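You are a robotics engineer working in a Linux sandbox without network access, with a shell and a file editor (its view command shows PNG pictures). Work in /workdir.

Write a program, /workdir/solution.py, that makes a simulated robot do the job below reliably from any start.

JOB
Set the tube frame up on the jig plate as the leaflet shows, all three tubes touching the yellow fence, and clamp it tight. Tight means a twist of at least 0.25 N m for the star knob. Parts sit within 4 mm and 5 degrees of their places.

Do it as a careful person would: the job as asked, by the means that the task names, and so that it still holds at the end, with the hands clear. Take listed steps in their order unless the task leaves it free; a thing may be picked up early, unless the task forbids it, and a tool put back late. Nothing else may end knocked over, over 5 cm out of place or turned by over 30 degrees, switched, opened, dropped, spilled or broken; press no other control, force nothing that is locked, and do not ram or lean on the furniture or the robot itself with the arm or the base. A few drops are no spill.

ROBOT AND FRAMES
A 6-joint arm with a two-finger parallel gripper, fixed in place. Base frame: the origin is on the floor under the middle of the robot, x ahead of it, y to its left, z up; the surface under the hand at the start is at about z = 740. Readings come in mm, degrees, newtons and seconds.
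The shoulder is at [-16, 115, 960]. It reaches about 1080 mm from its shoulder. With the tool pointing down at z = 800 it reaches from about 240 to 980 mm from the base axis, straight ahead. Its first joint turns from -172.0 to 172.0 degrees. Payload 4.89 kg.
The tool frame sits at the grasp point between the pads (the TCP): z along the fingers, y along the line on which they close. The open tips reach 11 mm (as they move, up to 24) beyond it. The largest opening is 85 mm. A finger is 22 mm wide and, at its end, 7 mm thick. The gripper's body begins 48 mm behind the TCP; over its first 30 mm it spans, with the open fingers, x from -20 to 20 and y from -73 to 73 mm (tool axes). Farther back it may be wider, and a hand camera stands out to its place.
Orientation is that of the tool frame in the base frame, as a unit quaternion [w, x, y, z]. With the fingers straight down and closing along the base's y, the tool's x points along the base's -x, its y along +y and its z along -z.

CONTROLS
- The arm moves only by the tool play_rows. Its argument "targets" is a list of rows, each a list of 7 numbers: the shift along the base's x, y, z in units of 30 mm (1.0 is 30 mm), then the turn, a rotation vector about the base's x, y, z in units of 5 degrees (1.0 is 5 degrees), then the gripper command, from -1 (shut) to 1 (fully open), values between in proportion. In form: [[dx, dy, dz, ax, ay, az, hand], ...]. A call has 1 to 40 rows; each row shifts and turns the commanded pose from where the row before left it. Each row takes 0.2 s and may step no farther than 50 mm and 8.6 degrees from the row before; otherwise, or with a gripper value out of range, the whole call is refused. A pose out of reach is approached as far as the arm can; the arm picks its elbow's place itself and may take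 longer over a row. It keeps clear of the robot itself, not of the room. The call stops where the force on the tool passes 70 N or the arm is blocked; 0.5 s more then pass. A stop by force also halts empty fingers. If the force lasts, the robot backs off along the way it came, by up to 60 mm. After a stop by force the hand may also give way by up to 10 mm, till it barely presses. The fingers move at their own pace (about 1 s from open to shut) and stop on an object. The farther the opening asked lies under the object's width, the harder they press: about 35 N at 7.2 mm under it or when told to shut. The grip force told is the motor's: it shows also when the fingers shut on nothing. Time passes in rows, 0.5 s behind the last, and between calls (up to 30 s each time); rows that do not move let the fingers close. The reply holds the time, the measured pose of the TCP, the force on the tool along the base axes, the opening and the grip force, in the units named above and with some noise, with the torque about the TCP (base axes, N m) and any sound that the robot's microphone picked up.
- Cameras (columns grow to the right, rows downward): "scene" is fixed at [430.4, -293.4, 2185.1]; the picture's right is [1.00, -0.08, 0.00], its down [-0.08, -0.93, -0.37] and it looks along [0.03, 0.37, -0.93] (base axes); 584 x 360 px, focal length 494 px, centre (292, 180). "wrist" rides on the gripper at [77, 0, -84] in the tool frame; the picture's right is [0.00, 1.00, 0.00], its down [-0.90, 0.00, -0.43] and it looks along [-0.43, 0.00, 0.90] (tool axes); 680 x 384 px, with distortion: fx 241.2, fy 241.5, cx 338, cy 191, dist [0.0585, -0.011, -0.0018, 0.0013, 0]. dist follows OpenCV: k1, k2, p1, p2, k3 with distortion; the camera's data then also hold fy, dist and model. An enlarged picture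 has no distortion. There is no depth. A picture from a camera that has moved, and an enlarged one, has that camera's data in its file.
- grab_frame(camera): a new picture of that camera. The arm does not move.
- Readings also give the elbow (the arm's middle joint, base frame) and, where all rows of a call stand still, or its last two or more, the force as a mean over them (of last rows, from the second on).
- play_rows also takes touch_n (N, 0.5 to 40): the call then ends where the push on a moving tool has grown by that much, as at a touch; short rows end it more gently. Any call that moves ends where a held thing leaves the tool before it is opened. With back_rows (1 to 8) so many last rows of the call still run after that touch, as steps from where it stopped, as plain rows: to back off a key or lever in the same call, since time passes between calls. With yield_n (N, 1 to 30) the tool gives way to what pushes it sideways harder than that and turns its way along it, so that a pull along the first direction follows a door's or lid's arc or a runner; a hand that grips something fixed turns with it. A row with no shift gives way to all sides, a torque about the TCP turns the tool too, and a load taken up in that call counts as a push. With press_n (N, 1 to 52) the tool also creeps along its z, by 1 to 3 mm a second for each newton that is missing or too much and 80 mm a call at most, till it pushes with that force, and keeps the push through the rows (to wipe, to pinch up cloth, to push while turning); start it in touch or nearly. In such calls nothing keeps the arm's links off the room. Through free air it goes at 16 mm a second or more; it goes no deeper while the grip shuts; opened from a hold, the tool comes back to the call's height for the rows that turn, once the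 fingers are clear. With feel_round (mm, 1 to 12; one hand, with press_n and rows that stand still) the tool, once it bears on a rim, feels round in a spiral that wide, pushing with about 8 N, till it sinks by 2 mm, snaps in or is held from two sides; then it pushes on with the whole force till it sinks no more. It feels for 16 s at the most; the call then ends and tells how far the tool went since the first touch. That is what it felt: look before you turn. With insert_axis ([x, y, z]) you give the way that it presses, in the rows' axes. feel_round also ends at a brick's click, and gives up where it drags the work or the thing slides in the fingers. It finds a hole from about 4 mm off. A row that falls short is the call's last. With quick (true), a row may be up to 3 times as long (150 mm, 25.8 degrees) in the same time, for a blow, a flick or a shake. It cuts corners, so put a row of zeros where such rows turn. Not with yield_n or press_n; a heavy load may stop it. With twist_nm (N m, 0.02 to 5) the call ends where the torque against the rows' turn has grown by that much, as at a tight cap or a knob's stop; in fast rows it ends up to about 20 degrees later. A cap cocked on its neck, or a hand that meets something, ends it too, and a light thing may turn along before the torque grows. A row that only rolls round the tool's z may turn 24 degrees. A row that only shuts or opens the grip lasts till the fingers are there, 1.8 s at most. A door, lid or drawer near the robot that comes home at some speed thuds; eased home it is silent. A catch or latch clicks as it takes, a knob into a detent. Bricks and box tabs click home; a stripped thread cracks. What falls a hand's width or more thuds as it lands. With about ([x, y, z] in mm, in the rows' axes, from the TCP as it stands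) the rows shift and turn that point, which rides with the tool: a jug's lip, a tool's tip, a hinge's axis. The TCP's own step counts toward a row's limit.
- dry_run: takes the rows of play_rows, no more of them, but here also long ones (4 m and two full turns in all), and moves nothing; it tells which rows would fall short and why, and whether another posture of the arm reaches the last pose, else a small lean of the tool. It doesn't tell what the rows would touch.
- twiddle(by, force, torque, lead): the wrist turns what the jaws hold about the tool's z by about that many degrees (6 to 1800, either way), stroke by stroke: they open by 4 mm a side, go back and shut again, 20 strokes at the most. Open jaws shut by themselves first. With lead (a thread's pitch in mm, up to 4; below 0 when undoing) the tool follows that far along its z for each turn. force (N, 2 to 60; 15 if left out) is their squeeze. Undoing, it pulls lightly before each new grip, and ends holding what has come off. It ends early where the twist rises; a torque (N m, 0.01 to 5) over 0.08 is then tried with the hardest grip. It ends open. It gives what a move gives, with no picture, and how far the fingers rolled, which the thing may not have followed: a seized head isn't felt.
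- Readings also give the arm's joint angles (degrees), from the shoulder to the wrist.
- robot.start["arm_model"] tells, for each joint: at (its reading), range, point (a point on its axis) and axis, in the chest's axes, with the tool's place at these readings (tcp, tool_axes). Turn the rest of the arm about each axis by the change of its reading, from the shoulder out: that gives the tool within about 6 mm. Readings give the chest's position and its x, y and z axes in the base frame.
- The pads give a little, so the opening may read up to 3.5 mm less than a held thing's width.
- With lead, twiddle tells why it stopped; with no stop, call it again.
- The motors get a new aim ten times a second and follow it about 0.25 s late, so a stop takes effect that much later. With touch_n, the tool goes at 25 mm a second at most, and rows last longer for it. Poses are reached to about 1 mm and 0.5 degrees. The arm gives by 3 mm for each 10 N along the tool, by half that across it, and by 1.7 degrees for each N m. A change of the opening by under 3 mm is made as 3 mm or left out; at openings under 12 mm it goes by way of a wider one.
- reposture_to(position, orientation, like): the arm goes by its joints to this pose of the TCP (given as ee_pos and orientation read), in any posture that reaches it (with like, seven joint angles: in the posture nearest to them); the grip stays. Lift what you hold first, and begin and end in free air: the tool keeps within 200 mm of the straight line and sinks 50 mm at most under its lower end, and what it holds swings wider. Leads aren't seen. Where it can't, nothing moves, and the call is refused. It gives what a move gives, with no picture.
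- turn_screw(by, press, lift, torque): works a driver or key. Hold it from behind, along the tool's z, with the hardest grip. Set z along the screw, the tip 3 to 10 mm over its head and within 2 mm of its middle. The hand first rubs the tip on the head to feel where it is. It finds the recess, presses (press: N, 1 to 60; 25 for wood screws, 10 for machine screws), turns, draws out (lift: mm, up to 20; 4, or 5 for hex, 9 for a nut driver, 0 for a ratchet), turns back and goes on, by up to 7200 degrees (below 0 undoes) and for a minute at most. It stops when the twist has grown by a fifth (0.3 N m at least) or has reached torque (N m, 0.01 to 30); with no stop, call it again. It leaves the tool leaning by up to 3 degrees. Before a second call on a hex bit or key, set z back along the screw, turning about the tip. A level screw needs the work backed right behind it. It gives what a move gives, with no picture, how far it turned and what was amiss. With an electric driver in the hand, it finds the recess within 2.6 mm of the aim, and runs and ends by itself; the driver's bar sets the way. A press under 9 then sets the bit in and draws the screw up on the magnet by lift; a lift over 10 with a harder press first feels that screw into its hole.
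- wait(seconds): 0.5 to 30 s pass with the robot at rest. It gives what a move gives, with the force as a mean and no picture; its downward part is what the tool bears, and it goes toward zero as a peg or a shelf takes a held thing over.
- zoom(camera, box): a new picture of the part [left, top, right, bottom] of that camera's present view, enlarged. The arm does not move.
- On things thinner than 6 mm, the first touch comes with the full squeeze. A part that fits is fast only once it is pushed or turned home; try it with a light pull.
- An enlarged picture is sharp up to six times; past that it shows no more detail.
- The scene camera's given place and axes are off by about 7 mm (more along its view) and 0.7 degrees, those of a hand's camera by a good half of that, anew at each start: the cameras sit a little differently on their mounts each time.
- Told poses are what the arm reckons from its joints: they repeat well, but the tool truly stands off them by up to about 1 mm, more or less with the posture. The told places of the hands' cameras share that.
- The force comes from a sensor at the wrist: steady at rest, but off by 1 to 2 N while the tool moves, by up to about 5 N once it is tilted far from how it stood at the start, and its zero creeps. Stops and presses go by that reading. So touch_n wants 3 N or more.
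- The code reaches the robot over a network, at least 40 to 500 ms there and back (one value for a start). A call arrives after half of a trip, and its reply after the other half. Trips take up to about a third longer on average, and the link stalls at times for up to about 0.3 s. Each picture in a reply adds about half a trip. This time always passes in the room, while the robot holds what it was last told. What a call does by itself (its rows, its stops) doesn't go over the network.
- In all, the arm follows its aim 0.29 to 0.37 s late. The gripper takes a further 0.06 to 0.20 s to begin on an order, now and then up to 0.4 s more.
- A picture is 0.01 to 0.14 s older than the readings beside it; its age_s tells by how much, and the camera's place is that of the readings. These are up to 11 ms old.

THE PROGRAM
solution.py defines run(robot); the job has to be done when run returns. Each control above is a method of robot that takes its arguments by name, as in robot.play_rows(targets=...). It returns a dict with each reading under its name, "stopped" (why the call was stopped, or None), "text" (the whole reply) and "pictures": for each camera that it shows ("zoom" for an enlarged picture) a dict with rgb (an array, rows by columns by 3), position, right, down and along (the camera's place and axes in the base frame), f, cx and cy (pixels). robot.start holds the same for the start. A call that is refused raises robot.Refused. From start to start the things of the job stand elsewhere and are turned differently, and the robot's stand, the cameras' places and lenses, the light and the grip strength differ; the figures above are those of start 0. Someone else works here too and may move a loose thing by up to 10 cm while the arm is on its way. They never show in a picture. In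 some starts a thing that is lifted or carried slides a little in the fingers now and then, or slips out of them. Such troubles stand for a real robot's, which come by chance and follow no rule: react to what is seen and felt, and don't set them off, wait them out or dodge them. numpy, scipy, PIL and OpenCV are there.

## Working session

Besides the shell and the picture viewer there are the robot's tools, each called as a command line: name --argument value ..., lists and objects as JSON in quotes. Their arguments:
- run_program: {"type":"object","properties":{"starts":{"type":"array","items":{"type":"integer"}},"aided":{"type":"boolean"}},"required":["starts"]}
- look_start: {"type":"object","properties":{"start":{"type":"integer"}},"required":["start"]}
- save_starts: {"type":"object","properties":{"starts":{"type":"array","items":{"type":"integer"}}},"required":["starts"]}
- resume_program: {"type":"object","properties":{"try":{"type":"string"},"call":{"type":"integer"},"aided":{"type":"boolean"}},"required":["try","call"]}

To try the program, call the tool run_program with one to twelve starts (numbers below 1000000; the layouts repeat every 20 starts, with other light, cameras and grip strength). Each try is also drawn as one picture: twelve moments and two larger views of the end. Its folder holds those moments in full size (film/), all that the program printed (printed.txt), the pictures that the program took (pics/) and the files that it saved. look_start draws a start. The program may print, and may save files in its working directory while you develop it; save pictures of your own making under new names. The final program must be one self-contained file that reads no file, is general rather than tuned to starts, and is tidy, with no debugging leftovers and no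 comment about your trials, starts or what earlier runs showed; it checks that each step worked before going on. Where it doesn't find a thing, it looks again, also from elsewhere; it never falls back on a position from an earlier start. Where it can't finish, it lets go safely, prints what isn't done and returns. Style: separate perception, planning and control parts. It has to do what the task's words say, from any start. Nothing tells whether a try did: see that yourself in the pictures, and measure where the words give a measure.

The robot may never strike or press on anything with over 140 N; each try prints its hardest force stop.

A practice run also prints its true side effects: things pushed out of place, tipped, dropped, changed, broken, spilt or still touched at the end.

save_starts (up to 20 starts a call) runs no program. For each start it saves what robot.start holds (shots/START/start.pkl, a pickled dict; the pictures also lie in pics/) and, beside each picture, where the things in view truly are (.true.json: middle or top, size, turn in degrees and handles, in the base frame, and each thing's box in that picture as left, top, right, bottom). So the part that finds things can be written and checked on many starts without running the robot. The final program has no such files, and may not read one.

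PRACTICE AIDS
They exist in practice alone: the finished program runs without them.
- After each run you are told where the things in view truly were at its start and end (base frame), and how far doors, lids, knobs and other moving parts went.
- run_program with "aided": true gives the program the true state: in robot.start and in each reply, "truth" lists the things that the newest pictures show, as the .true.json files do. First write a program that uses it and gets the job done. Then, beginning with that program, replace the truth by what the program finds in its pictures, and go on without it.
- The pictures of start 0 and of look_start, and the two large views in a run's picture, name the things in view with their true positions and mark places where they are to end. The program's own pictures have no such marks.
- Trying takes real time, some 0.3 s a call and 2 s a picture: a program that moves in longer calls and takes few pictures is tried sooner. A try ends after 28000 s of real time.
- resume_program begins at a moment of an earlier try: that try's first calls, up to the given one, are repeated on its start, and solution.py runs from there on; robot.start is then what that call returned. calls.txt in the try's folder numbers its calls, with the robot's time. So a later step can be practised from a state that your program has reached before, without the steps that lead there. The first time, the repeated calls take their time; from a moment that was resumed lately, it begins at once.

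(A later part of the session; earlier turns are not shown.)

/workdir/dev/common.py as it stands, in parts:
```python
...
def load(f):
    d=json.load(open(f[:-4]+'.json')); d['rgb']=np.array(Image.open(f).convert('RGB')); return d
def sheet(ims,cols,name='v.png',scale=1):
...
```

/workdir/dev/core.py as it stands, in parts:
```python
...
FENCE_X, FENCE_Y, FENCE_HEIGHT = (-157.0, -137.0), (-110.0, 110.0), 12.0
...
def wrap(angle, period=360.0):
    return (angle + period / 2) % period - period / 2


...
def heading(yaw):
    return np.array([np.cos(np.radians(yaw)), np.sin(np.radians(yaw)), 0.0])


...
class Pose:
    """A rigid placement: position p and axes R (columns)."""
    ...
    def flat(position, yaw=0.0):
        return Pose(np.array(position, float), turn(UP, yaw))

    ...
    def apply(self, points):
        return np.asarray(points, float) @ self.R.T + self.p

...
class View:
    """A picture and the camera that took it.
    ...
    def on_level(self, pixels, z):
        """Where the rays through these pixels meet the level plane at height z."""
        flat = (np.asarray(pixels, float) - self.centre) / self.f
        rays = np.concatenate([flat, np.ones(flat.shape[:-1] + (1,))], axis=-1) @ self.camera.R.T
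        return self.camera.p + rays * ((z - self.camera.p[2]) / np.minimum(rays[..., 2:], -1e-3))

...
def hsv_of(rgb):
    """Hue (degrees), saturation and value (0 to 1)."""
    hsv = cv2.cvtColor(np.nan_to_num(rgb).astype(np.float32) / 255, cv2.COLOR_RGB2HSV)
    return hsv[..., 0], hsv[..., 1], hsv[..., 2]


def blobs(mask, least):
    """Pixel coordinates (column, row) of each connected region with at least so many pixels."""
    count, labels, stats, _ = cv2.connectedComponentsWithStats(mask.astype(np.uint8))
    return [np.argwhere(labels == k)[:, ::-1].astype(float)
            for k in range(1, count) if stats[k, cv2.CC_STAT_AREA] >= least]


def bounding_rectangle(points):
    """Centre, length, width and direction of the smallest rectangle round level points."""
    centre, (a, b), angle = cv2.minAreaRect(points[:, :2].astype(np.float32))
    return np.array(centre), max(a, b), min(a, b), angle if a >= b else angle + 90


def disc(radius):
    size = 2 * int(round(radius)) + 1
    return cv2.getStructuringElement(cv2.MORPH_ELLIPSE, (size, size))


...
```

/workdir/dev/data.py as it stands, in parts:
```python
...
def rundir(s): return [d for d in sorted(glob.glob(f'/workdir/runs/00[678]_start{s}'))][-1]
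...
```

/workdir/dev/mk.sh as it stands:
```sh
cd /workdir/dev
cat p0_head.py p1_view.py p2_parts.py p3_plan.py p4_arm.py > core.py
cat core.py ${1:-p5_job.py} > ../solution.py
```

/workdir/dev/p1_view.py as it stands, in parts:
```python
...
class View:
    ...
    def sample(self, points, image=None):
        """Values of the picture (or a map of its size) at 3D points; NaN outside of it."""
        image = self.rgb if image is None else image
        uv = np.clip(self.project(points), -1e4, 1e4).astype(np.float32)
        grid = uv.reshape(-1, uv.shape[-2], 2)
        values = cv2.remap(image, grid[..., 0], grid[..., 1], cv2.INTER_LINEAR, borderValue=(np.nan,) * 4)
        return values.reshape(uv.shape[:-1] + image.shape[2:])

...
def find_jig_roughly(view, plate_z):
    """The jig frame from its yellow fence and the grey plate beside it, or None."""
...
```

```bash
cd /workdir/dev && cat p1_view.py
```

```text
# ======================================================================================
# Perception: pictures
# ======================================================================================

class View:
    """A picture and the camera that took it.

    `mount` corrects the told camera: shift and rotation vector in the camera's own axes.
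    `screens` are solids that may stand in the way of the camera.
    """

    def __init__(self, picture, mount=np.zeros(6), screens=()):
        self.screens = list(screens)
        self.rgb = np.asarray(picture["rgb"], np.float32)
        axes = np.array([picture["right"], picture["down"], picture["along"]], float).T
        self.told = Pose(np.array(picture["position"], float), Rotation.from_matrix(axes).as_matrix())
        self.f = float(picture["f"])
        self.centre = np.array([picture["cx"], picture["cy"]], float)
        if "dist" in picture:
            lens = np.array([[self.f, 0, self.centre[0]],
                             [0, picture.get("fy", self.f), self.centre[1]], [0, 0, 1.0]])
            ideal = lens.copy()
            ideal[1, 1] = self.f
            self.rgb = cv2.undistort(self.rgb, lens, np.array(picture["dist"], float), None, ideal)
        self.tints = {}
        self.remount(mount)

    def remount(self, mount):
        self.camera = self.told @ Pose(np.asarray(mount[:3]), rotation(mount[3:6]))

    def project(self, points):
        q = self.camera.local(points)
        return q[..., :2] / np.maximum(q[..., 2:], 1e-3) * self.f + self.centre

    def on_level(self, pixels, z):
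        """Where the rays through these pixels meet the level plane at height z."""
        flat = (np.asarray(pixels, float) - self.centre) / self.f
        rays = np.concatenate([flat, np.ones(flat.shape[:-1] + (1,))], axis=-1) @ self.camera.R.T
        return self.camera.p + rays * ((z - self.camera.p[2]) / np.minimum(rays[..., 2:], -1e-3))

    def contains(self, points, border=2):
        uv = self.project(points)
        height, width = self.rgb.shape[:2]
        return ((uv[..., 0] >= border) & (uv[..., 0] < width - border)
                & (uv[..., 1] >= border) & (uv[..., 1] < height - border))

    def sample(self, points, image=None):
        """Values of the picture (or a map of its size) at 3D points; NaN outside of it."""
        image = self.rgb if image is None else image
        uv = np.clip(self.project(points), -1e4, 1e4).astype(np.float32)
        grid = uv.reshape(-1, uv.shape[-2], 2)
        values = cv2.remap(image, grid[..., 0], grid[..., 1], cv2.INTER_LINEAR, borderValue=(np.nan,) * 4)
        return values.reshape(uv.shape[:-1] + image.shape[2:])

    def shows(self, points, solids=()):
        """Whether each point is in the picture, with no screen and none of the solids before it."""
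        shares = np.concatenate([np.linspace(0.02, 0.2, 10), np.linspace(0.24, 0.92, 18)])
        rays = points[:, None] + (self.camera.p - points)[:, None] * shares[None, :, None]
        return self.contains(points) & (clearance(rays, self.screens + list(solids)).min(axis=1) > -1.0)

    def mm_per_pixel(self, points):
        return self.camera.local(points)[..., 2] / self.f

    def tinted(self, tint):
        """One weighted channel, scaled so that the brightness of the picture does not matter."""
        if tint not in self.tints:
            self.tints[tint] = self.rgb @ np.array(tint, np.float32) / max(float(self.rgb.mean()), 40.0)
        return self.tints[tint]


def hsv_of(rgb):
    """Hue (degrees), saturation and value (0 to 1)."""
    hsv = cv2.cvtColor(np.nan_to_num(rgb).astype(np.float32) / 255, cv2.COLOR_RGB2HSV)
    return hsv[..., 0], hsv[..., 1], hsv[..., 2]


def blobs(mask, least):
    """Pixel coordinates (column, row) of each connected region with at least so many pixels."""
    count, labels, stats, _ = cv2.connectedComponentsWithStats(mask.astype(np.uint8))
    return [np.argwhere(labels == k)[:, ::-1].astype(float)
            for k in range(1, count) if stats[k, cv2.CC_STAT_AREA] >= least]


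def bounding_rectangle(points):
    """Centre, length, width and direction of the smallest rectangle round level points."""
    centre, (a, b), angle = cv2.minAreaRect(points[:, :2].astype(np.float32))
    return np.array(centre), max(a, b), min(a, b), angle if a >= b else angle + 90


def disc(radius):
    size = 2 * int(round(radius)) + 1
    return cv2.getStructuringElement(cv2.MORPH_ELLIPSE, (size, size))


# ======================================================================================
# Perception: the jig
# ======================================================================================

def find_jig_roughly(view, plate_z):
    """The jig frame from its yellow fence and the grey plate beside it, or None."""
    hue, saturation, value = hsv_of(view.rgb)
    yellow = (hue > 34) & (hue < 58) & (saturation > 0.6) & (value > 0.3)
    grey = ((saturation < 0.33) & (value < 0.6)).astype(np.float32)
    patch = np.stack(np.meshgrid(np.linspace(-110, 90, 12), np.linspace(-100, 100, 12), [0.0]), -1).reshape(-1, 3)
    best, best_score = None, 0.6
    for pixels in blobs(cv2.morphologyEx(yellow.astype(np.uint8), cv2.MORPH_CLOSE, disc(3)), 40):
        centre, length, width, direction = bounding_rectangle(view.on_level(pixels, plate_z + FENCE_HEIGHT))
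        if not (180 < length < 260 and 8 < width < 45):
            continue
        sides = [Pose.flat(np.append(centre, plate_z) - np.mean(FENCE_X) * heading(yaw), yaw)
                 for yaw in (direction + 90, direction - 90)]
        scores = [np.nan_to_num(view.sample(side.apply(patch), grey)).mean() for side in sides]
        if max(scores) > best_score and max(scores) > min(scores) + 0.15:
            best, best_score = sides[int(np.argmax(scores))], max(scores)
    return best


def dark_spots(view, z):
    """Centres, on the level z, of the dark spots that are about as large as a plate hole."""
    grey = view.rgb.mean(axis=2)
    dark = grey < 0.6 * cv2.medianBlur(grey.astype(np.uint8), 61)
    spots = []
    for pixels in blobs(cv2.morphologyEx(dark.astype(np.uint8), cv2.MORPH_OPEN, disc(1)), 20):
        centre, length, width, _ = bounding_rectangle(view.on_level(pixels, z))
        if 8 < width and length < 22:
            spots.append(np.append(centre, z))
    return np.array(spots).reshape(-1, 3)


def snap_to_holes(view, jig):
    """Move a rough jig frame onto the hole pattern that the view shows, or None."""
    spots = dark_spots(view, jig.p[2])
    if len(spots) < 10:
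        return None
    best, best_count = None, 9
    for yaw in jig.yaw + np.arange(-8, 8.1, 2):
        holes = Pose.flat(jig.p, yaw).apply(HOLES)
        offsets = (spots[:, None] - holes[None]).reshape(-1, 3)
        for shift in offsets[np.linalg.norm(offsets, axis=1) < 35]:
            count = np.sum(np.linalg.norm(offsets - shift, axis=1) < 7)
            if count > best_count:
                best, best_count = Pose.flat(jig.p + shift, yaw), count
    if best is None:
        return None
    distances = np.linalg.norm(spots[:, None] - best.apply(HOLES)[None], axis=2)
    spot_index, hole_index = np.nonzero(distances < 9)
    pixels = view.project(spots[spot_index])
    fit = least_squares(lambda x: (view.project(Pose.flat(x[:3], x[3]).apply(HOLES[hole_index])) - pixels).ravel(),
                        np.append(best.p, best.yaw), loss="soft_l1")
    return Pose.flat(fit.x[:3], fit.x[3])


def fit_hole(view, centre, radius=HOLE_RADIUS, reach=5.0):
    """Centre of the dark, level hole of this radius near `centre`, or None."""
    rays = ring(48)
    design = np.column_stack([rays[:, :2], np.ones(len(rays))])
    for window in (reach, 2.0, 1.3):
        radii = np.arange(radius - window, radius + window, 0.1)
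        profiles = view.sample(centre + rays[:, None] * radii[None, :, None]).mean(axis=2)
        if np.isnan(profiles).any():
            return None
        slopes = ndimage.gaussian_filter1d(profiles, 2.5, axis=1, order=1, mode="nearest")
        found = radii[slopes.argmax(axis=1)]
        solution = np.array([0.0, 0.0, radius])
        for scale in (2.0, 1.0, 0.5, 0.25, 0.25):
            weights = 1 / np.sqrt(1 + ((design @ solution - found) / scale) ** 2)
            solution = np.linalg.lstsq(design * weights[:, None], found * weights, rcond=None)[0]
        centre = centre + [solution[0], solution[1], 0.0]
    scatter = np.percentile(np.abs(design @ solution - found), 80)
    return centre if scatter < 0.5 and abs(solution[2] - radius) < 0.6 else None


def sight_holes(view, jig):
    """Jig-frame places and pixels of the plate holes that show in full."""
    places, pixels = [], []
    for hole in HOLES:
        centre = fit_hole(view, jig.apply(hole))
        if centre is not None:
            places.append(hole)
            pixels.append(view.project(centre))
    return np.array(places).reshape(-1, 3), np.array(pixels).reshape(-1, 2)


def calibrate(sightings, jig):
    """Jig frame, camera mount and residual (pixels) from (view, places, pixels) of several poses."""
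    def residuals(x):
        frame = Pose.flat(x[6:9], x[9])
        errors = [x[:3] / 10, x[3:6]]
        for view, places, pixels in sightings:
            view.remount(x[:6])
            errors.append((view.project(frame.apply(places)) - pixels).ravel())
        return np.concatenate(errors)

    fit = least_squares(residuals, np.concatenate([np.zeros(6), jig.p, [jig.yaw]]), loss="soft_l1", f_scale=0.4)
    error = float(np.median(np.abs(residuals(fit.x)[6:])))
    return Pose.flat(fit.x[6:9], fit.x[9]), fit.x[:6], error
```

```bash
cd /workdir/dev && cat p2_parts.py
```

```text
# ======================================================================================
# Perception: fitting a part's outline
# ======================================================================================

FLAT = (30.0, 30.0, 0.01, 0.01, 0.01, 30.0)
FREE = (30.0, 30.0, 10.0, 10.0, 10.0, 30.0)


def outline(view, part):
    """Points along the part's silhouette, their outward directions in the picture and their side (0 to 3)."""
    hull = part.shape.hull
    corners = part.pose.apply(hull)
    uv = view.project(corners)
    start = cv2.convexHull(uv.astype(np.float32), returnPoints=False).ravel()
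    end = np.roll(start, -1)
    along = uv[end] - uv[start]
    normals = along[:, ::-1] * [1, -1] / np.maximum(np.linalg.norm(along, axis=1), 1e-6)[:, None]
    normals *= np.sign(np.sum(normals * (uv[start] - uv[start].mean(axis=0)), axis=1))[:, None]
    lengths = np.linalg.norm(corners[end] - corners[start], axis=1)
    lengths *= np.linalg.norm(hull[end, :2] - hull[start, :2], axis=1) < part.shape.longest_edge
    weights = np.minimum(lengths, 60.0)
    marks = np.concatenate([[0], np.cumsum(weights)])
    stations = (np.arange(72) + 0.5) / 72 * marks[-1]
    edge = np.searchsorted(marks, stations) - 1
    share = (stations - marks[edge]) / weights[edge]
    points = corners[start[edge]] + share[:, None] * (corners[end[edge]] - corners[start[edge]])
    angles = np.degrees(np.arctan2(normals[:, 1], normals[:, 0]))
    sides = np.round((angles[edge] - angles[lengths.argmax()]) / 90).astype(int) % 4
    return points, normals[edge], sides


def edge_offsets(view, tint, points, normals, window):
    """How far outside each outline point (mm) the tint falls off most steeply; NaN where it does not."""
    scale = view.mm_per_pixel(points)
    reach = np.maximum(window / scale, 3.0)
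    steps = np.linspace(-1, 1, 41)
    uv = view.project(points)[:, None] + normals[:, None] * (reach[:, None] * steps)[..., None]
    image = view.tinted(tint)
    ahead, behind = (cv2.remap(image, *np.moveaxis((uv + shift * normals[:, None]).astype(np.float32), -1, 0),
                               cv2.INTER_LINEAR, borderMode=cv2.BORDER_REPLICATE) for shift in (1.2, -1.2))
    fall = ndimage.gaussian_filter1d(behind - ahead, 1.5, axis=1, mode="nearest")
    best = (fall * np.exp(-0.7 * steps ** 2)).argmax(axis=1)
    rows = np.arange(len(points))
    near = np.clip(best[:, None] + np.arange(-4, 5), 0, 40)
    best = near[rows, fall[rows[:, None], near].argmax(axis=1)]
    inner = np.clip(best, 1, 39)
    left, peak, right = (fall[rows, inner + k] for k in (-1, 0, 1))
    fraction = np.clip(0.5 * (left - right) / np.minimum(left - 2 * peak + right, -1e-9), -1, 1)
    offsets = (steps[inner] + fraction / 20) * reach * scale
    return np.where((peak > 0.04) & (best == inner), offsets, np.nan)


def fit_part(views, part, freedom, axes=np.eye(3), solids=(), windows=(6.0, 4.0, 2.5, 1.5, 1.2), whole=False):
    """Move a part until its outline lies on the edges in the views.

    `freedom` is the expected size of the three shifts and three turns about `axes`.  With
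    `whole`, a side of the outline that is out of sight counts against the support.
    """
    stiffness = np.diag(1 / np.square(freedom))
    change, pose = np.zeros(6), part.pose
    for window in windows:
        normal_matrix, gradient = stiffness.copy(), -stiffness @ change
        for view in views:
            points, normals, _ = outline(view, Part(part.shape, pose))
            offsets = edge_offsets(view, part.shape.tint, points, normals, window)
            good = np.isfinite(offsets) & view.shows(points, solids)
            points, normals, offsets = points[good], normals[good], offsets[good]
            flat = (view.project(points) - view.centre) / view.f
            pushes = np.column_stack([normals, -np.sum(normals * flat, axis=1)]) @ view.camera.R.T
            jacobian = np.column_stack([pushes @ axes, np.radians(np.cross(points - pose.p, pushes)) @ axes])
            weights = 1 / (1 + (offsets / (0.4 * window)) ** 2) ** 2 / 0.5 ** 2
            normal_matrix += jacobian.T @ (jacobian * weights[:, None])
            gradient += jacobian.T @ (offsets * weights)
        change = change + np.linalg.solve(normal_matrix, gradient)
        pose = Pose(part.pose.p + axes @ change[:3], rotation(axes @ change[3:]) @ part.pose.R)
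    fitted = Part(part.shape, pose)
    fitted.support = min(outline_support(view, fitted, solids, whole) for view in views)
    return fitted


def outline_support(view, part, solids, whole):
    """Mean of how well the whole outline, and its worst side, lie on edges."""
    points, normals, sides = outline(view, part)
    shown = view.shows(points, solids)
    offsets = np.nan_to_num(edge_offsets(view, part.shape.tint, points, normals, 2.0), nan=9.0)
    hits = np.exp(-0.5 * (offsets / np.maximum(0.6, 0.9 * view.mm_per_pixel(points))) ** 2)
    by_side = [hits[shown & (sides == side)].mean() for side in range(4) if np.sum(shown & (sides == side)) >= 3]
    if len(by_side) < (4 if whole else 3):
        return 0.0
    return float(hits[shown].mean() + min(by_side)) / 2


# ======================================================================================
# Perception: finding things on the bench
# ======================================================================================

CELL = 2.0


def bench_grid(jig, z):
    """Points of the level z (jig frame) over the bench, rows along y and columns along x."""
    x, y = np.meshgrid(np.arange(*BENCH_X, CELL), np.arange(*BENCH_Y, CELL))
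    return jig.apply(np.stack([x, y, np.full_like(x, z)], axis=-1))


def turned_maps(maps, yaw):
    """Maps turned so that the direction yaw runs along their rows, and the way back for a (column, row)."""
    height, width = maps[0].shape
    cosine, sine = np.abs(heading(yaw)[:2])
    size = (int(width * cosine + height * sine), int(width * sine + height * cosine))
    matrix = cv2.getRotationMatrix2D((width / 2, height / 2), yaw, 1.0)
    matrix[:, 2] += np.array(size) / 2 - [width / 2, height / 2]
    back = cv2.invertAffineTransform(matrix)
    return [cv2.warpAffine(image, matrix, size) for image in maps], lambda cell: back @ np.append(cell, 1.0)


def strip_mean(image, x, y):
    """For each cell, the mean over the strip that spans x and y (mm) from it."""
    size = (max(1, round((x[1] - x[0]) / CELL)), max(1, round((y[1] - y[0]) / CELL)))
    shift = np.float32([[1, 0, -np.mean(x) / CELL - 0.5 * (size[0] % 2 == 0)],
                        [0, 1, -np.mean(y) / CELL - 0.5 * (size[1] % 2 == 0)]])
    return cv2.warpAffine(cv2.blur(image, size, borderType=cv2.BORDER_CONSTANT), shift, image.shape[::-1])


def peaks(score, least):
    """(score, (column, row)) of the best cell of each region that scores at least so much."""
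    return [(score[cells[:, 1].astype(int), cells[:, 0].astype(int)].max(),
             cells[score[cells[:, 1].astype(int), cells[:, 0].astype(int)].argmax()])
            for cells in blobs(score > least, 1)]


def wood_mask(view):
    hue, saturation, value = hsv_of(view.rgb)
    return ((hue > 18) & (hue < 50) & (saturation > 0.24) & (saturation < 0.66) & (value > 0.2)).astype(np.float32)


def find_table(views, jig):
    """Outline (jig frame) of the wooden top round the jig."""
    grid = bench_grid(jig, -PLATE_HEIGHT)
    wood = np.max([np.nan_to_num(view.sample(grid, wood_mask(view))) for view in views], axis=0) > 0.5
    cells = max(blobs(cv2.morphologyEx(wood.astype(np.uint8), cv2.MORPH_OPEN, disc(6)), 1), key=len)
    return cv2.convexHull((cells * CELL + [BENCH_X[0], BENCH_Y[0]]).astype(np.float32))


def find_leaflet(views, jig):
    """Frame of the leaflet, from its white lower edge with wood before it and at its ends; or None."""
    grid = bench_grid(jig, -PLATE_HEIGHT)
    woods, whites = [], []
    for view in views:
        _, saturation, value = hsv_of(view.rgb)
        wood = wood_mask(view)
        white = (saturation < 0.2) & (value > 0.85 * np.median(value[wood > 0]))
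        woods.append(np.nan_to_num(view.sample(grid, wood)))
        whites.append(np.nan_to_num(view.sample(grid, white.astype(np.float32))))
    maps = [np.max(woods, axis=0), np.max(whites, axis=0)]
    half = LEAFLET_WIDTH / 2
    best, best_score = None, 0.55
    for yaw in np.arange(-45, 45.1, 1.0):
        (wood, white), back = turned_maps(maps, yaw)
        edge = np.minimum(strip_mean(white, (-half, half), (1, 7)), strip_mean(wood, (-half, half), (-7, -1)))
        ends = strip_mean(wood, (-half - 40, -half - 10), (0, 12)) + strip_mean(wood, (half + 10, half + 40), (0, 12))
        score = edge * (0.25 + 0.375 * ends)
        if score.max() > best_score:
            place = back(np.unravel_index(score.argmax(), score.shape)[::-1]) * CELL + [BENCH_X[0], BENCH_Y[0]]
            best, best_score = jig @ Pose.flat([*place, -PLATE_HEIGHT], yaw), score.max()
    return best


def tube_guesses(view, jig, z):
    """(shape, centre, yaw) of the bright, colourless strips at the level z that are as large as a tube."""
    grid = bench_grid(jig, z - jig.p[2])
    colours = view.sample(grid)
    rows, columns = np.nonzero(np.isfinite(colours[..., 0]))
    if not len(rows):
        return []
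    window = np.s_[rows.min():rows.max() + 1, columns.min():columns.max() + 1]
    colours, grid = colours[window], grid[window]
    _, saturation, _ = hsv_of(colours)
    blue = np.nan_to_num(colours[..., 2]) / max(float(np.nanmedian(colours[..., 2])), 30.0)
    plain = ((saturation < 0.27) & (blue > 0.8)).astype(np.float32)
    side, found = TUBE_SIDE / 2, []
    for yaw in np.arange(0, 180, 3.0):
        (bright, grey), back = turned_maps([blue, plain], yaw)
        for shape in (LONG_TUBE, SHORT_TUBE):
            half = shape.length / 2
            falls = [strip_mean(bright, (-half, half), sorted((s * (side - 7), s * (side - 1))))
                     - strip_mean(bright, (-half, half), sorted((s * (side + 1), s * (side + 7)))) for s in (-1, 1)]
            falls += [strip_mean(bright, sorted((s * (half - 7), s * (half - 1))), (-10, 10))
                      - strip_mean(bright, sorted((s * (half + 1), s * (half + 7))), (-10, 10)) for s in (-1, 1)]
            score = np.min(falls, axis=0) * (strip_mean(grey, (4 - half, half - 4), (-9, 9)) > 0.93)
            for value, cell in peaks(score, 0.12):
                centre = grid[0, 0] + jig.R[:, :2] @ back(cell) * CELL
                found.append((value, shape, centre, jig.yaw + yaw))
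    guesses = []
    for _, shape, centre, yaw in sorted(found, key=lambda entry: -entry[0]):
        if all(shape is not other or np.linalg.norm(centre - place) > 20 for other, place, _ in guesses):
            guesses.append((shape, centre, yaw))
    return guesses


def colour_blobs(view, shape, z):
    """Pixels of the regions that have the colour of a pin, the bar or the knob."""
    pixel = view.mm_per_pixel(view.on_level(np.array(view.rgb.shape[1::-1]) / 2, z))
    hue, saturation, value = hsv_of(cv2.GaussianBlur(view.rgb, (0, 0), 1.0))
    if shape is PIN:
        mask = (np.abs(wrap(hue - 3)) < 13) & (saturation > 0.45) & (value > 0.15)
    elif shape is BAR:
        mask = (np.abs(hue - 222) < 22) & (saturation > 0.42) & (value > 0.15)
    else:
        fine, coarse = (cv2.morphologyEx(value, cv2.MORPH_CLOSE, disc(min(radius / pixel, 60))) for radius in (10, 32))
        mask = (fine < 0.8 * coarse) & (saturation < 0.3) & (value < 0.5)
    mask = cv2.morphologyEx(mask.astype(np.uint8), cv2.MORPH_OPEN, disc(max(1, (6 if shape is KNOB else 2) / pixel)))
    return blobs(mask, (900 if shape is BAR else 200) / pixel ** 2)


def resting_poses(shape, centre_on, level, yaw=None):
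    """The ways in which a part may lie on a level; centre_on(z) is its centre, were that at the height z."""
    poses = []
    for axes, height in shape.rests:
        if not shape.is_round:
            yaws = [yaw]
        elif abs(axes[2, 2]) < 0.5:
            yaws = np.arange(0, 360, 45)
        else:
            yaws = (0, 20, 40) if shape is KNOB else (0,)
        poses += [Pose(centre_on(level + height), turn(UP, angle) @ axes) for angle in yaws]
    return poses


class Bench:
    """What is known of the work place: the fixed things, and the parts where they were last seen."""

    def __init__(self, jig):
        self.jig = jig
        self.table_z = jig.p[2] - PLATE_HEIGHT
        self.table = None
        self.fixtures = [solid.placed(jig) for solid in jig_solids()]
        self.leaflet = []
        self.loose = []
        self.mounted = []

    def solids(self, but=None):
        """Everything that stands on the table."""
        parts = [part for part in self.loose + self.mounted if part is not but]
        return self.fixtures + self.leaflet + [solid for part in parts for solid in part.solids()]

    def from_edge(self, point):
        """How far inside of the table's edge a point is."""
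        return cv2.pointPolygonTest(self.table, tuple(map(float, self.jig.local(point)[:2])), True)

    def levels_at(self, point):
        """The heights on which a part near this point may rest."""
        x, y, _ = self.jig.local(point)
        outside = max(PLATE_X[0] - x, x - PLATE_X[1], abs(y) - PLATE_Y[1])
        return [z for z, possible in ((self.table_z, outside > -30), (self.jig.p[2], outside < 20)) if possible]

    def guesses(self, view, shapes):
        """For each thing in the view that may be a part: its shape and the poses that it may have."""
        found = []
        if LONG_TUBE in shapes or SHORT_TUBE in shapes:
            for level in (self.table_z, self.jig.p[2]):
                found += [(shape, [Pose.flat(top - UP * TUBE_SIDE / 2, yaw)])
                          for shape, top, yaw in tube_guesses(view, self.jig, level + TUBE_SIDE)
                          if shape in shapes and level in self.levels_at(top)]
        for shape in set(shapes) & {PIN, BAR, KNOB}:
            for pixels in colour_blobs(view, shape, self.table_z):
                centre, length, _, yaw = bounding_rectangle(view.on_level(pixels, self.table_z + 15))
                if 0.5 < length / shape.length < 2.0:
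                    middle = view.project(np.append(centre, self.table_z + 15))
                    found.append((shape, [pose for level in self.levels_at(np.append(centre, 0)) for pose in
                                          resting_poses(shape, lambda z: view.on_level(middle, z), level, yaw)]))
        return [(shape, poses) for shape, poses in found
                if self.from_edge(poses[0].p) > 0 and view.shows(poses[0].p[None], self.leaflet)[0]]

    def detect(self, view, shapes=SHAPES):
        """The parts that the view shows in full, best first."""
        parts = []
        for shape, poses in self.guesses(view, shapes):
            fits = [fit_part([view], Part(shape, pose), FLAT, solids=self.fixtures[:2] + self.leaflet[:1], whole=True)
                    for pose in poses]
            parts.append(max(fits, key=lambda part: part.support + 0.05 * part.pose.R[2, 2]))
        return distinct([part for part in parts if part.support > 0.4])


def overlap(one, other):
    """Whether two sightings claim the same place."""
    return any(solid.distance(np.append(b.pose.p[:2], a.pose.p[2])) < 4 for a, b in ((one, other), (other, one))
               for solid in a.solids())


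def distinct(parts):
    """The best sighting of each place."""
    kept = []
    for part in sorted(parts, key=lambda part: -part.support):
        if not any(overlap(part, other) for other in kept):
            kept.append(part)
    return kept
```

```bash
cd /workdir/dev && cat p3_plan.py p4_arm.py job4.py common.py data.py t8.py
```

```text
# ======================================================================================
# Planning: the arm's reach
# ======================================================================================

class Reach:
    """Which tool poses the arm can take, from the link lengths in its model."""

    def __init__(self, start):
        model = start["arm_model"]
        chest = Pose(np.array(start["chest position"], float), np.array(start["chest axes"], float).T)
        points, axes = np.array(model["point"], float), np.array(model["axis"], float)
        crossing = points[6] + axes[6] * ((points[5] - points[6]) @ axes[6])

        def across(vector):
            return float(np.linalg.norm(np.cross(vector, axes[1])))

        self.shoulder = chest.apply([points[0][0], points[0][1], points[1][2]])
        self.arm_length = across(points[3] - points[1]) + across(points[4] - points[3])
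        self.side_offset = float((crossing - points[0]) @ axes[1])
        self.wrist_length = across(crossing - points[4])
        self.hand_length = float(np.linalg.norm(model["tcp"] - crossing))

    def wrist(self, pose):
        """The first joint's angle and the centres of the three wrist housings, from the hand back."""
        last = pose.p - pose.R[:, 2] * self.hand_length
        out = last - self.shoulder
        base = bearing(out) - np.degrees(np.arcsin(np.clip(self.side_offset / np.hypot(out[0], out[1]), -1, 1)))
        sideways = heading(base + 90)
        link = np.cross(pose.R[:, 2], sideways)
        middle = last - link / max(np.linalg.norm(link), 1e-6) * self.wrist_length
        return base, np.array([last, middle, middle - sideways * self.side_offset])

    def allows(self, pose, spare=14.0):
        base, (last, middle, first) = self.wrist(pose)
        stretch = np.linalg.norm(first - self.shoulder)
        roll = np.degrees(np.arccos(np.clip(pose.R[:, 0] @ (middle - last) / self.wrist_length, -1, 1)))
        return (230 < stretch < self.arm_length - spare and roll < 165
                and abs(pose.R[:, 2] @ heading(base + 90)) < 0.85 and abs(self.yaw(pose) - base) < 165)

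    def yaw(self, pose):
        """The tool's yaw, counted from the middle of the last joint's range."""
        base, _ = self.wrist(pose)
        return base + wrap(bearing(pose.R[:, 1]) - 90 - base)

    def between(self, start, goal, stride, swing):
        """Even steps from one pose to another that turn the wrist the way on which it has room."""
        yaws = [self.yaw(pose) for pose in (start, goal)]
        rests = [turn(UP, -yaw) @ pose.R for yaw, pose in zip(yaws, (start, goal))]
        tilt, spin, shift = rotation_vector(rests[1] @ rests[0].T), yaws[1] - yaws[0], goal.p - start.p
        count = int(np.ceil(max(np.linalg.norm(shift) / stride, (abs(spin) + np.linalg.norm(tilt)) / swing, 1)))
        return [Pose(start.p + t * shift, turn(UP, yaws[0] + t * spin) @ rotation(t * tilt) @ rests[0])
                for t in np.linspace(0, 1, count + 1)]


def viewpoint(target, yaw, distance, lean=0.0, slant=12.0):
    """Tool pose whose camera sees the target at this distance, `slant` degrees off the tool's axis."""
    axes = tool_down(yaw, lean)
    sight = np.array([-np.sin(np.radians(slant)), 0.0, np.cos(np.radians(slant))])
    return Pose(target - axes @ (CAMERA_IN_TOOL + distance * sight), axes)


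# ======================================================================================
# Control
# ======================================================================================

class Trouble(Exception):
    """A step did not work; the message tells what was seen or felt."""


class Arm:
    """Moves the tool along straight lines, works the fingers and takes pictures."""

    ROW_SHIFT, ROW_TURN, FULL_OPENING = 30.0, 5.0, 85.0
    WIDE = (113, 0, 567, 256)

    def __init__(self, robot):
        self.robot = robot
        self.reach = Reach(robot.start)
        self.mount = np.zeros(6)
        self.note(robot.start)
        self.opening = min(self.width, self.FULL_OPENING)
        self.lens = View(robot.start["pictures"]["wrist"])
        self.lens_in_tool = self.pose.inverse() @ self.lens.told

    def note(self, reply):
        w, x, y, z = reply["orientation"]
        self.pose = Pose(np.array(reply["ee_pos"], float), Rotation.from_quat([x, y, z, w]).as_matrix())
        self.force = np.array(reply["ft_force"], float)
        self.width = float(reply["width"])
        self.reply = reply
        return reply

    def play(self, steps, **options):
        """Play (shift, rotation vector) steps; returns why they were stopped, or None."""
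        hand = 2 * self.opening / self.FULL_OPENING - 1
        rows = [[*(shift / self.ROW_SHIFT).tolist(), *(spin / self.ROW_TURN).tolist(), hand] for shift, spin in steps]
        for first in range(0, len(rows), 40):
            if self.note(self.robot.play_rows(targets=rows[first:first + 40], **options))["stopped"]:
                break
        return self.reply["stopped"]

    def move(self, *goals, stride=40.0, swing=8.0, rest=1, **options):
        """Go through the goals in turn; returns why the move was stopped, or None."""
        steps = []
        for start, goal in zip((self.pose,) + goals, goals):
            poses = self.reach.between(start, goal, stride, swing)
            steps += [(b.p - a.p, rotation_vector(b.R @ a.R.T)) for a, b in zip(poses, poses[1:])]
        return self.play(steps + [(NOUGHT, NOUGHT)] * rest, **options)

    def look(self, box=WIDE):
        picture = self.robot.zoom(camera="wrist", box=[int(v) for v in box])["pictures"]["zoom"]
        hand = finger_solids(self.width) + palm_solids()[:1]
        return View(picture, self.mount, [solid.placed(self.pose) for solid in hand])

    def look_at(self, points, margin=10.0):
        """An enlarged picture of these points and so many mm round them."""
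        self.lens.told = self.pose @ self.lens_in_tool
        self.lens.remount(self.mount)
        uv = self.lens.project(points)
        size = np.array(self.lens.rgb.shape[1::-1], float)
        pad = margin / self.lens.mm_per_pixel(points.mean(axis=0))
        low, high = np.clip(uv.min(axis=0) - pad, 0, size), np.clip(uv.max(axis=0) + pad, 0, size)
        half = size / 2 * np.clip(np.max((high - low) / size), 1 / 5, 0.9)
        middle = np.clip((low + high) / 2, half, size - half)
        return self.look((*(middle - half), *(middle + half)))


def run(robot):
    import pickle
    arm=Arm(robot)
    js=[find_jig_roughly(View(robot.start['pictures'][c]),764) for c in ('wrist','scene')]
    jig=[j for j in js if j is not None][0]
    F=jig.yaw+90
    sightings=[]
    for k,(aim,dy,dist,lean) in enumerate((((0,0),0,340,0),((-130,0),0,300,0),((130,0),0,300,0),((0,0),-90,260,0),((0,0),-45,260,-25),((0,0),45,260,18),((0,0),90,260,0))):
        arm.move(viewpoint(jig.apply([*aim,0]),F+dy,dist,lean),rest=2)
        v=arm.look()
        if k==0: jig=snap_to_holes(v,jig)
        pl,px=sight_holes(v,snap_to_holes(v,jig)); sightings.append((v,pl,px))
    jig,arm.mount,err=calibrate(sightings,jig)
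    print('cal',[len(s[1]) for s in sightings],jig.p.round(1),round(jig.yaw,2),arm.mount.round(1),round(err,2))
    for k,x in enumerate((320,0,-350)):
        for y,lean in ((-150,0),(-90,-22))[::1 if k%2==0 else -1]:
            R=tool_down(F,lean); g=Pose(jig.apply([x,y,410])-R@CAMERA_IN_TOOL,R)
            st=arm.move(g,rest=2)
            if st or not arm.reach.allows(g): print(x,y,st,arm.reach.allows(g))
            arm.look()
    pickle.dump(dict(p=jig.p,yaw=jig.yaw,mount=arm.mount),open('cal2.pkl','wb'))
import numpy as np, cv2, json, pickle, glob
from PIL import Image
from scipy.spatial.transform import Rotation as Rot
def load(f):
    d=json.load(open(f[:-4]+'.json')); d['rgb']=np.array(Image.open(f).convert('RGB')); return d
def sheet(ims,cols,name='v.png',scale=1):
    ims=[np.dstack([i]*3) if i.ndim==2 else i for i in ims]
    h=max(i.shape[0] for i in ims); w=max(i.shape[1] for i in ims)
    rows=(len(ims)+cols-1)//cols
    W=np.zeros((h*rows,w*cols,3),np.uint8)
    for k,i in enumerate(ims):
        W[h*(k//cols):h*(k//cols)+i.shape[0],w*(k%cols):w*(k%cols)+i.shape[1]]=np.clip(i,0,255)
    if scale!=1: W=cv2.resize(W,None,fx=scale,fy=scale,interpolation=cv2.INTER_AREA)
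    Image.fromarray(W).save(name)
def truth(s):
    th={}
    for c in ('scene','wrist'):
        for t in json.load(open(f'/workdir/shots/{s}/pics/000_{c}.true.json'))['things']:
            th[(t['name'],tuple(t['centre']))]=t
    return list(th.values())
from common import *
from core import *
import os
def rundir(s): return [d for d in sorted(glob.glob(f'/workdir/runs/00[678]_start{s}'))][-1]
def survey(s):
    d=rundir(s); fs=sorted(glob.glob(d+'/pics/*zoom.png'))
    cf=d+'/cal2.pkl'
    if not os.path.exists(cf):
        c=pickle.load(open(d+'/cal.pkl','rb')); jig=Pose.flat(c['p'],c['yaw']); S=[]
        for f in fs[:5]:
            v=View(load(f)); S.append((v,*sight_holes(v,snap_to_holes(v,jig))))
        jig,m,e=calibrate(S,jig); print(s,[len(x[1]) for x in S],jig.p.round(1),round(jig.yaw,2),m.round(2),round(e,2))
        pickle.dump(dict(p=jig.p,yaw=jig.yaw,mount=m),open(cf,'wb'))
    c=pickle.load(open(cf,'rb'))
    return Pose.flat(c['p'],c['yaw']),[View(load(f),c['mount']) for f in fs]
def ortho(v,jig,z,xr,yr,res):
    X,Y=np.meshgrid(np.arange(*xr,res),np.arange(yr[1],yr[0],-res))
    return v.sample(jig.apply(np.stack([X,Y,X*0+z],-1)))
from data import *
import time,sys
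NAMES={'stop pin':PIN,'long square tube':LONG_TUBE,'short square tube':SHORT_TUBE,'clamp bar':BAR,'star knob':KNOB}
def tool_of(v):
    c=np.array([[0,1,0],[-.9018,0,-.4322],[-.4322,0,.9018]]).T
    return v.told@Pose(CAMERA_IN_TOOL,c).inverse()
def prep(v,w=85):
    T=tool_of(v); v.screens=[s.placed(T) for s in finger_solids(w)+palm_solids()[:1]]; return v
if __name__=='__main__':
  for s in map(int,sys.argv[1:]):
    jig,vs=survey(s); vs=[prep(v) for v in vs]
    b=Bench(jig); t=time.time(); b.table=find_table(vs,jig); L=find_leaflet(vs,jig); t1=time.time()-t
    if L is not None: b.leaflet=[x.placed(L) for x in leaflet_solids()]
    t=time.time(); ps=distinct([p for v in vs[5:] for p in b.detect(v)]); t2=time.time()-t
    out=[]
    T=[t for t in truth(s) if t['name'] in NAMES]
    for p in ps:
        c=[t for t in T if NAMES[t['name']] is p.shape]; t=min(c,key=lambda t:np.linalg.norm(t['centre'][:2]-p.pose.p[:2])); e=np.linalg.norm(t['centre'][:2]-p.pose.p[:2])
        out.append(f"{p.shape.name[:3] if p.shape is not PIN else 'pin'}:{e:.0f}/{p.support:.2f}"+('' if p.pose.R[2,2]>.9 else f'(R{p.pose.R[2,2]:.0f})')+(f'FALSE{jig.local(p.pose.p).round()}' if e>15 else ''))
        if e<15: T.remove(t)
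    print(s,None if L is None else (jig.local(L.p)[:2].round().tolist(),round(L.yaw)),f'{t1:.1f}s {t2:.1f}s',' '.join(out),'MISS',[(t['name'][:6],jig.local(t['centre'])[:2].round().tolist()) for t in T])
```

```bash
cd /workdir/dev && ls ../runs ../runs/012_start26 ../runs/012_start26/pics ../runs/012_start20/pics | head -80; python3 -c "
from common import *
fs=sorted(glob.glob('/workdir/runs/012_start26/pics/*.png')); print(fs)
sheet([load(f)['rgb'] for f in fs[:2]],2,'/workdir/v.png') if fs else None
"; cat /workdir/shots/0/pics/000_scene.true.json | head -c 2500
```

```text
../runs:
002_start1
003_start4
004_start0
005_start0
006_start1
007_start0
007_start10
007_start2
007_start3
007_start4
007_start5
007_start6
007_start7
007_start8
007_start9
008_start11
008_start12
008_start13
008_start14
008_start15
008_start16
008_start17
008_start18
008_start19
009_start0
010_start0
011_start7
012_start20
012_start21
012_start22
012_start23
012_start24
012_start25
012_start26
012_start27
012_start28
012_start29
013_start30
013_start31
013_start32
013_start33
013_start34
013_start35
013_start36
013_start37
013_start38
013_start39

../runs/012_start20/pics:
000_scene.json
000_scene.png
000_wrist.json
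000_wrist.png
002_zoom.json
002_zoom.png
005_zoom.json
005_zoom.png
007_zoom.json
007_zoom.png
010_zoom.json
010_zoom.png
012_zoom.json
012_zoom.png
015_zoom.json
015_zoom.png
017_zoom.json
017_zoom.png
020_zoom.json
020_zoom.png
022_zoom.json
022_zoom.png
025_zoom.json
025_zoom.png
027_zoom.json
027_zoom.png
030_zoom.json
030_zoom.png
032_zoom.json
032_zoom.png
['/workdir/runs/012_start26/pics/000_scene.png', '/workdir/runs/012_start26/pics/000_wrist.png']
{"time_s": 0.0, "things": [{"name": "stop pin", "centre": [685.0, 338.0, 759.0], "size": [25.0, 25.0, 38.0], "yaw": 86.0, "tilt": 0, "foot_top_z": [740.0, 778.0], "box": [351, 146, 360, 156]}, {"name": "stop pin", "centre": [890.0, 190.0, 759.0], "size": [25.0, 25.0, 38.0], "yaw": -139.0, "tilt": 0, "foot_top_z": [740.0, 778.0], "box": [424, 184, 434, 194]}, {"name": "stop pin", "centre": [531.0, 5.0, 759.0], "size": [25.0, 25.0, 38.0], "yaw": 137.0, "tilt": 0, "foot_top_z": [740.0, 778.0], "box": [315, 255, 323, 265]}, {"name": "stop pin", "centre": [727.0, 54.0, 759.0], "size": [25.0, 25.0, 38.0], "yaw": -31.0, "tilt": 0, "foot_top_z": [740.0, 778.0], "box": [378, 232, 388, 242]}, {"name": "long square tube", "centre": [278.0, 616.0, 755.0], "size": [200.0, 30.0, 30.0], "yaw": 35.0, "tilt": 0, "foot_top_z": [740.0, 770.0], "box": [207, 67, 245, 92]}, {"name": "long square tube", "centre": [356.0, 430.0, 755.0], "size": [200.0, 30.0, 30.0], "yaw": 33.0, "tilt": 0, "foot_top_z": [740.0, 770.0], "box": [221, 114, 277, 158]}, {"name": "short square tube", "centre": [504.0, 452.0, 755.0], "size": [113.0, 30.0, 30.0], "yaw": 48.0, "tilt": 0, "foot_top_z": [740.0, 770.0], "box": [281, 109, 309, 142]}, {"name": "clamp bar", "centre": [805.0, -52.0, 747.0], "size": [25.0, 170.0, 14.0], "yaw": 118.0, "tilt": 0, "foot_top_z":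 [740.0, 754.0], "box": [388, 252, 440, 292]}, {"name": "star knob", "centre": [630.0, -73.0, 755.0], "size": [42.0, 37.0, 31.0], "yaw": -168.0, "tilt": 0, "foot_top_z": [740.0, 771.0], "box": [349, 276, 364, 291]}, {"name": "leaflet", "centre": [785.0, 515.0, 873.0], "size": [420.0, 193.0, 265.0], "yaw": -44.0, "tilt": 0, "foot_top_z": [740.0, 1005.0], "box": [309, 7, 465, 159]}]}
```

View /workdir/start0/pics/000_wrist.png

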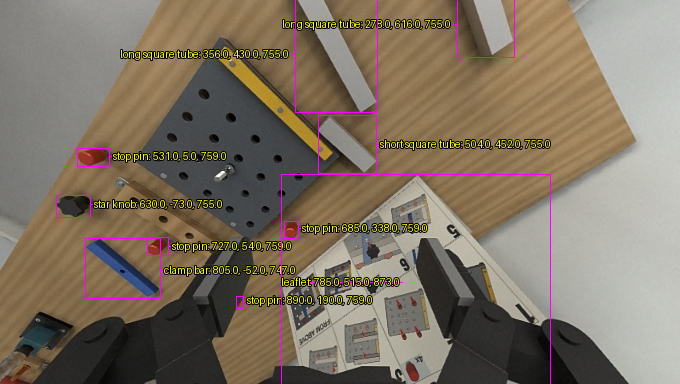

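View /workdir/v.png

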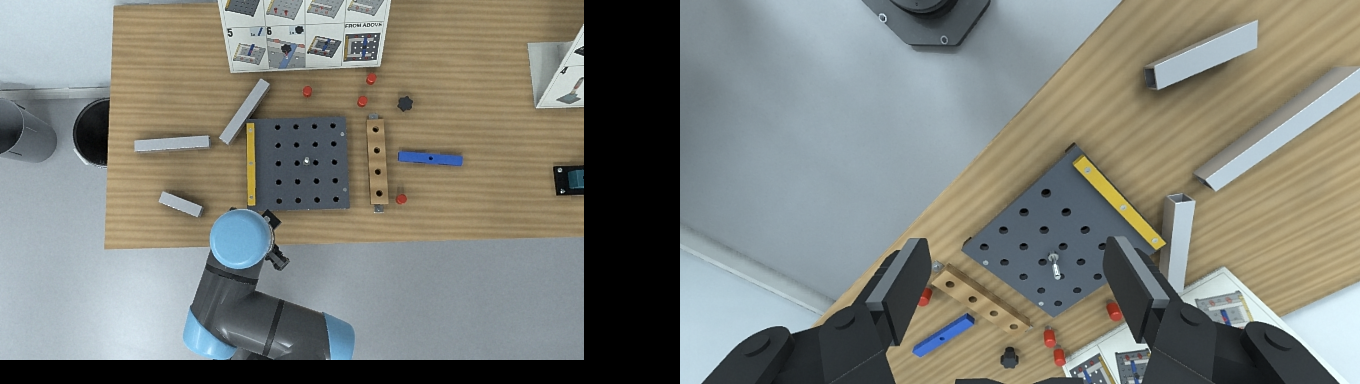

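```bash
cd /workdir/dev && export OMP_NUM_THREADS=1 OPENBLAS_NUM_THREADS=1 && cat > t9.py <<'E'
from data import *
for c in ('scene','wrist'):
    v=View(load(f'/workdir/runs/012_start26/pics/000_{c}.png'))
    hue,sat,val=hsv_of(v.rgb)
    yellow = (hue > 34) & (hue < 58) & (sat > 0.6) & (val > 0.3)
    for px in blobs(cv2.morphologyEx(yellow.astype(np.uint8), cv2.MORPH_CLOSE, disc(3)), 40):
        print(c,len(px),bounding_rectangle(v.on_level(px,776)))
    for (x,y) in ([(290,150),(250,165),(450,200)] if c=='scene' else [(370,225),(440,205),(500,120)]):
        print(hue[y,x],sat[y,x],val[y,x])
E
python3 t9.py
```

```text
scene 210 (array([571.40441895, 522.5958252 ]), 101.31537628173828, 18.40480613708496, 45.947296142578125)
scene 235 (array([494.87716675, 441.02868652]), 100.94677734375, 20.9639892578125, 44.31269454956055)
211.579 0.215909 0.34509805
46.516838 0.5028248 0.69411767
38.076904 0.3421052 0.59607846
wrist 585 (array([474.63623047, 438.39309692]), 109.29779815673828, 15.906756401062012, 44.8268928527832)
wrist 352 (array([547.40618896, 511.60339355]), 81.0927963256836, 14.789607048034668, 45.23921585083008)
207.74377 0.2363333 0.42747396
57.972355 0.28262904 0.71853554
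42.50209 0.30829036 0.5851371
```

```bash
cd /workdir/dev && export OMP_NUM_THREADS=1 OPENBLAS_NUM_THREADS=1 && python3 - <<'E'
import re
s=open('p1_view.py').read()
old=s[s.index('def find_jig_roughly'):s.index('def dark_spots')]
new='''def find_jig_roughly(view, plate_z):
    """The jig frame from its yellow fence and the grey plate beside it, or None."""
    hue, saturation, value = hsv_of(view.rgb)
    yellowish = (hue > 33) & (hue < 64) & (value > 0.3)
    grey = (((saturation < 0.25) | (np.abs(hue - 215) < 45)) & (value < 0.62)).astype(np.float32)
    patch = np.stack(np.meshgrid(np.linspace(-110, 90, 12), np.linspace(-100, 100, 12), [0.0]), -1).reshape(-1, 3)
    best, best_score = None, 0.0
    for least in np.arange(0.4, 0.81, 0.05):
        yellow = cv2.morphologyEx((yellowish & (saturation > least)).astype(np.uint8), cv2.MORPH_CLOSE, disc(3))
        for pixels in blobs(yellow, 40):
            centre, length, width, direction = bounding_rectangle(view.on_level(pixels, plate_z + FENCE_HEIGHT))
            if not (180 < length < 260 and 8 < width < 45):
                continue
            sides = [Pose.flat(np.append(centre, plate_z) - np.mean(FENCE_X) * heading(yaw), yaw)
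                     for yaw in (direction + 90, direction - 90)]
            greys = [np.nan_to_num(view.sample(side.apply(patch), grey)).mean() for side in sides]
            score = max(greys) - abs(length - np.ptp(FENCE_Y)) / 100 - width / 200
            if max(greys) > max(0.6, min(greys) + 0.15) and score > best_score:
                best, best_score = sides[int(np.argmax(greys))], score
    return best


'''
s=s.replace(old,new); open('p1_view.py','w').write(s)
E
sh mk.sh job4.py
cat > t9.py <<'E'
from data import *
for s in range(40):
    d=rundir(s) if s<20 else glob.glob(f'/workdir/runs/01[23]_start{s}')[0]
    ref=pickle.load(open(rundir(s%20)+'/cal.pkl','rb')) if os.path.exists(rundir(s%20)+'/cal.pkl') else None
    out=[]
    for c in ('scene','wrist'):
        j=find_jig_roughly(View(load(d+f'/pics/000_{c}.png')),764)
        out.append('None' if j is None else f"{np.linalg.norm(j.p[:2]-ref['p'][:2]):.0f}/{wrap(j.yaw-ref['yaw']):.0f}")
    print(s,*out,end=' | ')
E
python3 t9.py
```

```text
0 12/1 2/-0 | 1 11/-0 11/-0 | 2 15/0 None | 3 11/-1 8/0 | 4 6/-0 3/0 | 5 20/0 11/0 | 6 15/0 13/0 | 7 6/0 None | 8 2/-0 None | 9 None 4/0 | 10 17/-0 None | 11 10/0 None | 12 9/0 6/-0 | 13 None 3/0 | 14 9/-0 10/-0 | 15 32/1 None | 16 None 7/-0 | 17 5/-0 None | 18 18/0 None | 19 18/0 6/0 | 20 4/0 None | 21 None 5/-0 | 22 16/0 None | 23 18/-0 12/0 | 24 17/-0 10/0 | 25 11/0 None | 26 20/-1 7/0 | 27 5/-1 None | 28 6/0 14/0 | 29 19/0 None | 30 13/1 6/-0 | 31 7/1 4/0 | 32 19/-0 6/-0 | 33 26/0 11/1 | 34 12/-0 None | 35 5/-1 8/-0 | 36 25/0 9/-0 | 37 9/0 16/-0 | 38 None 5/0 | 39 12/-0 37/-93 | 
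```

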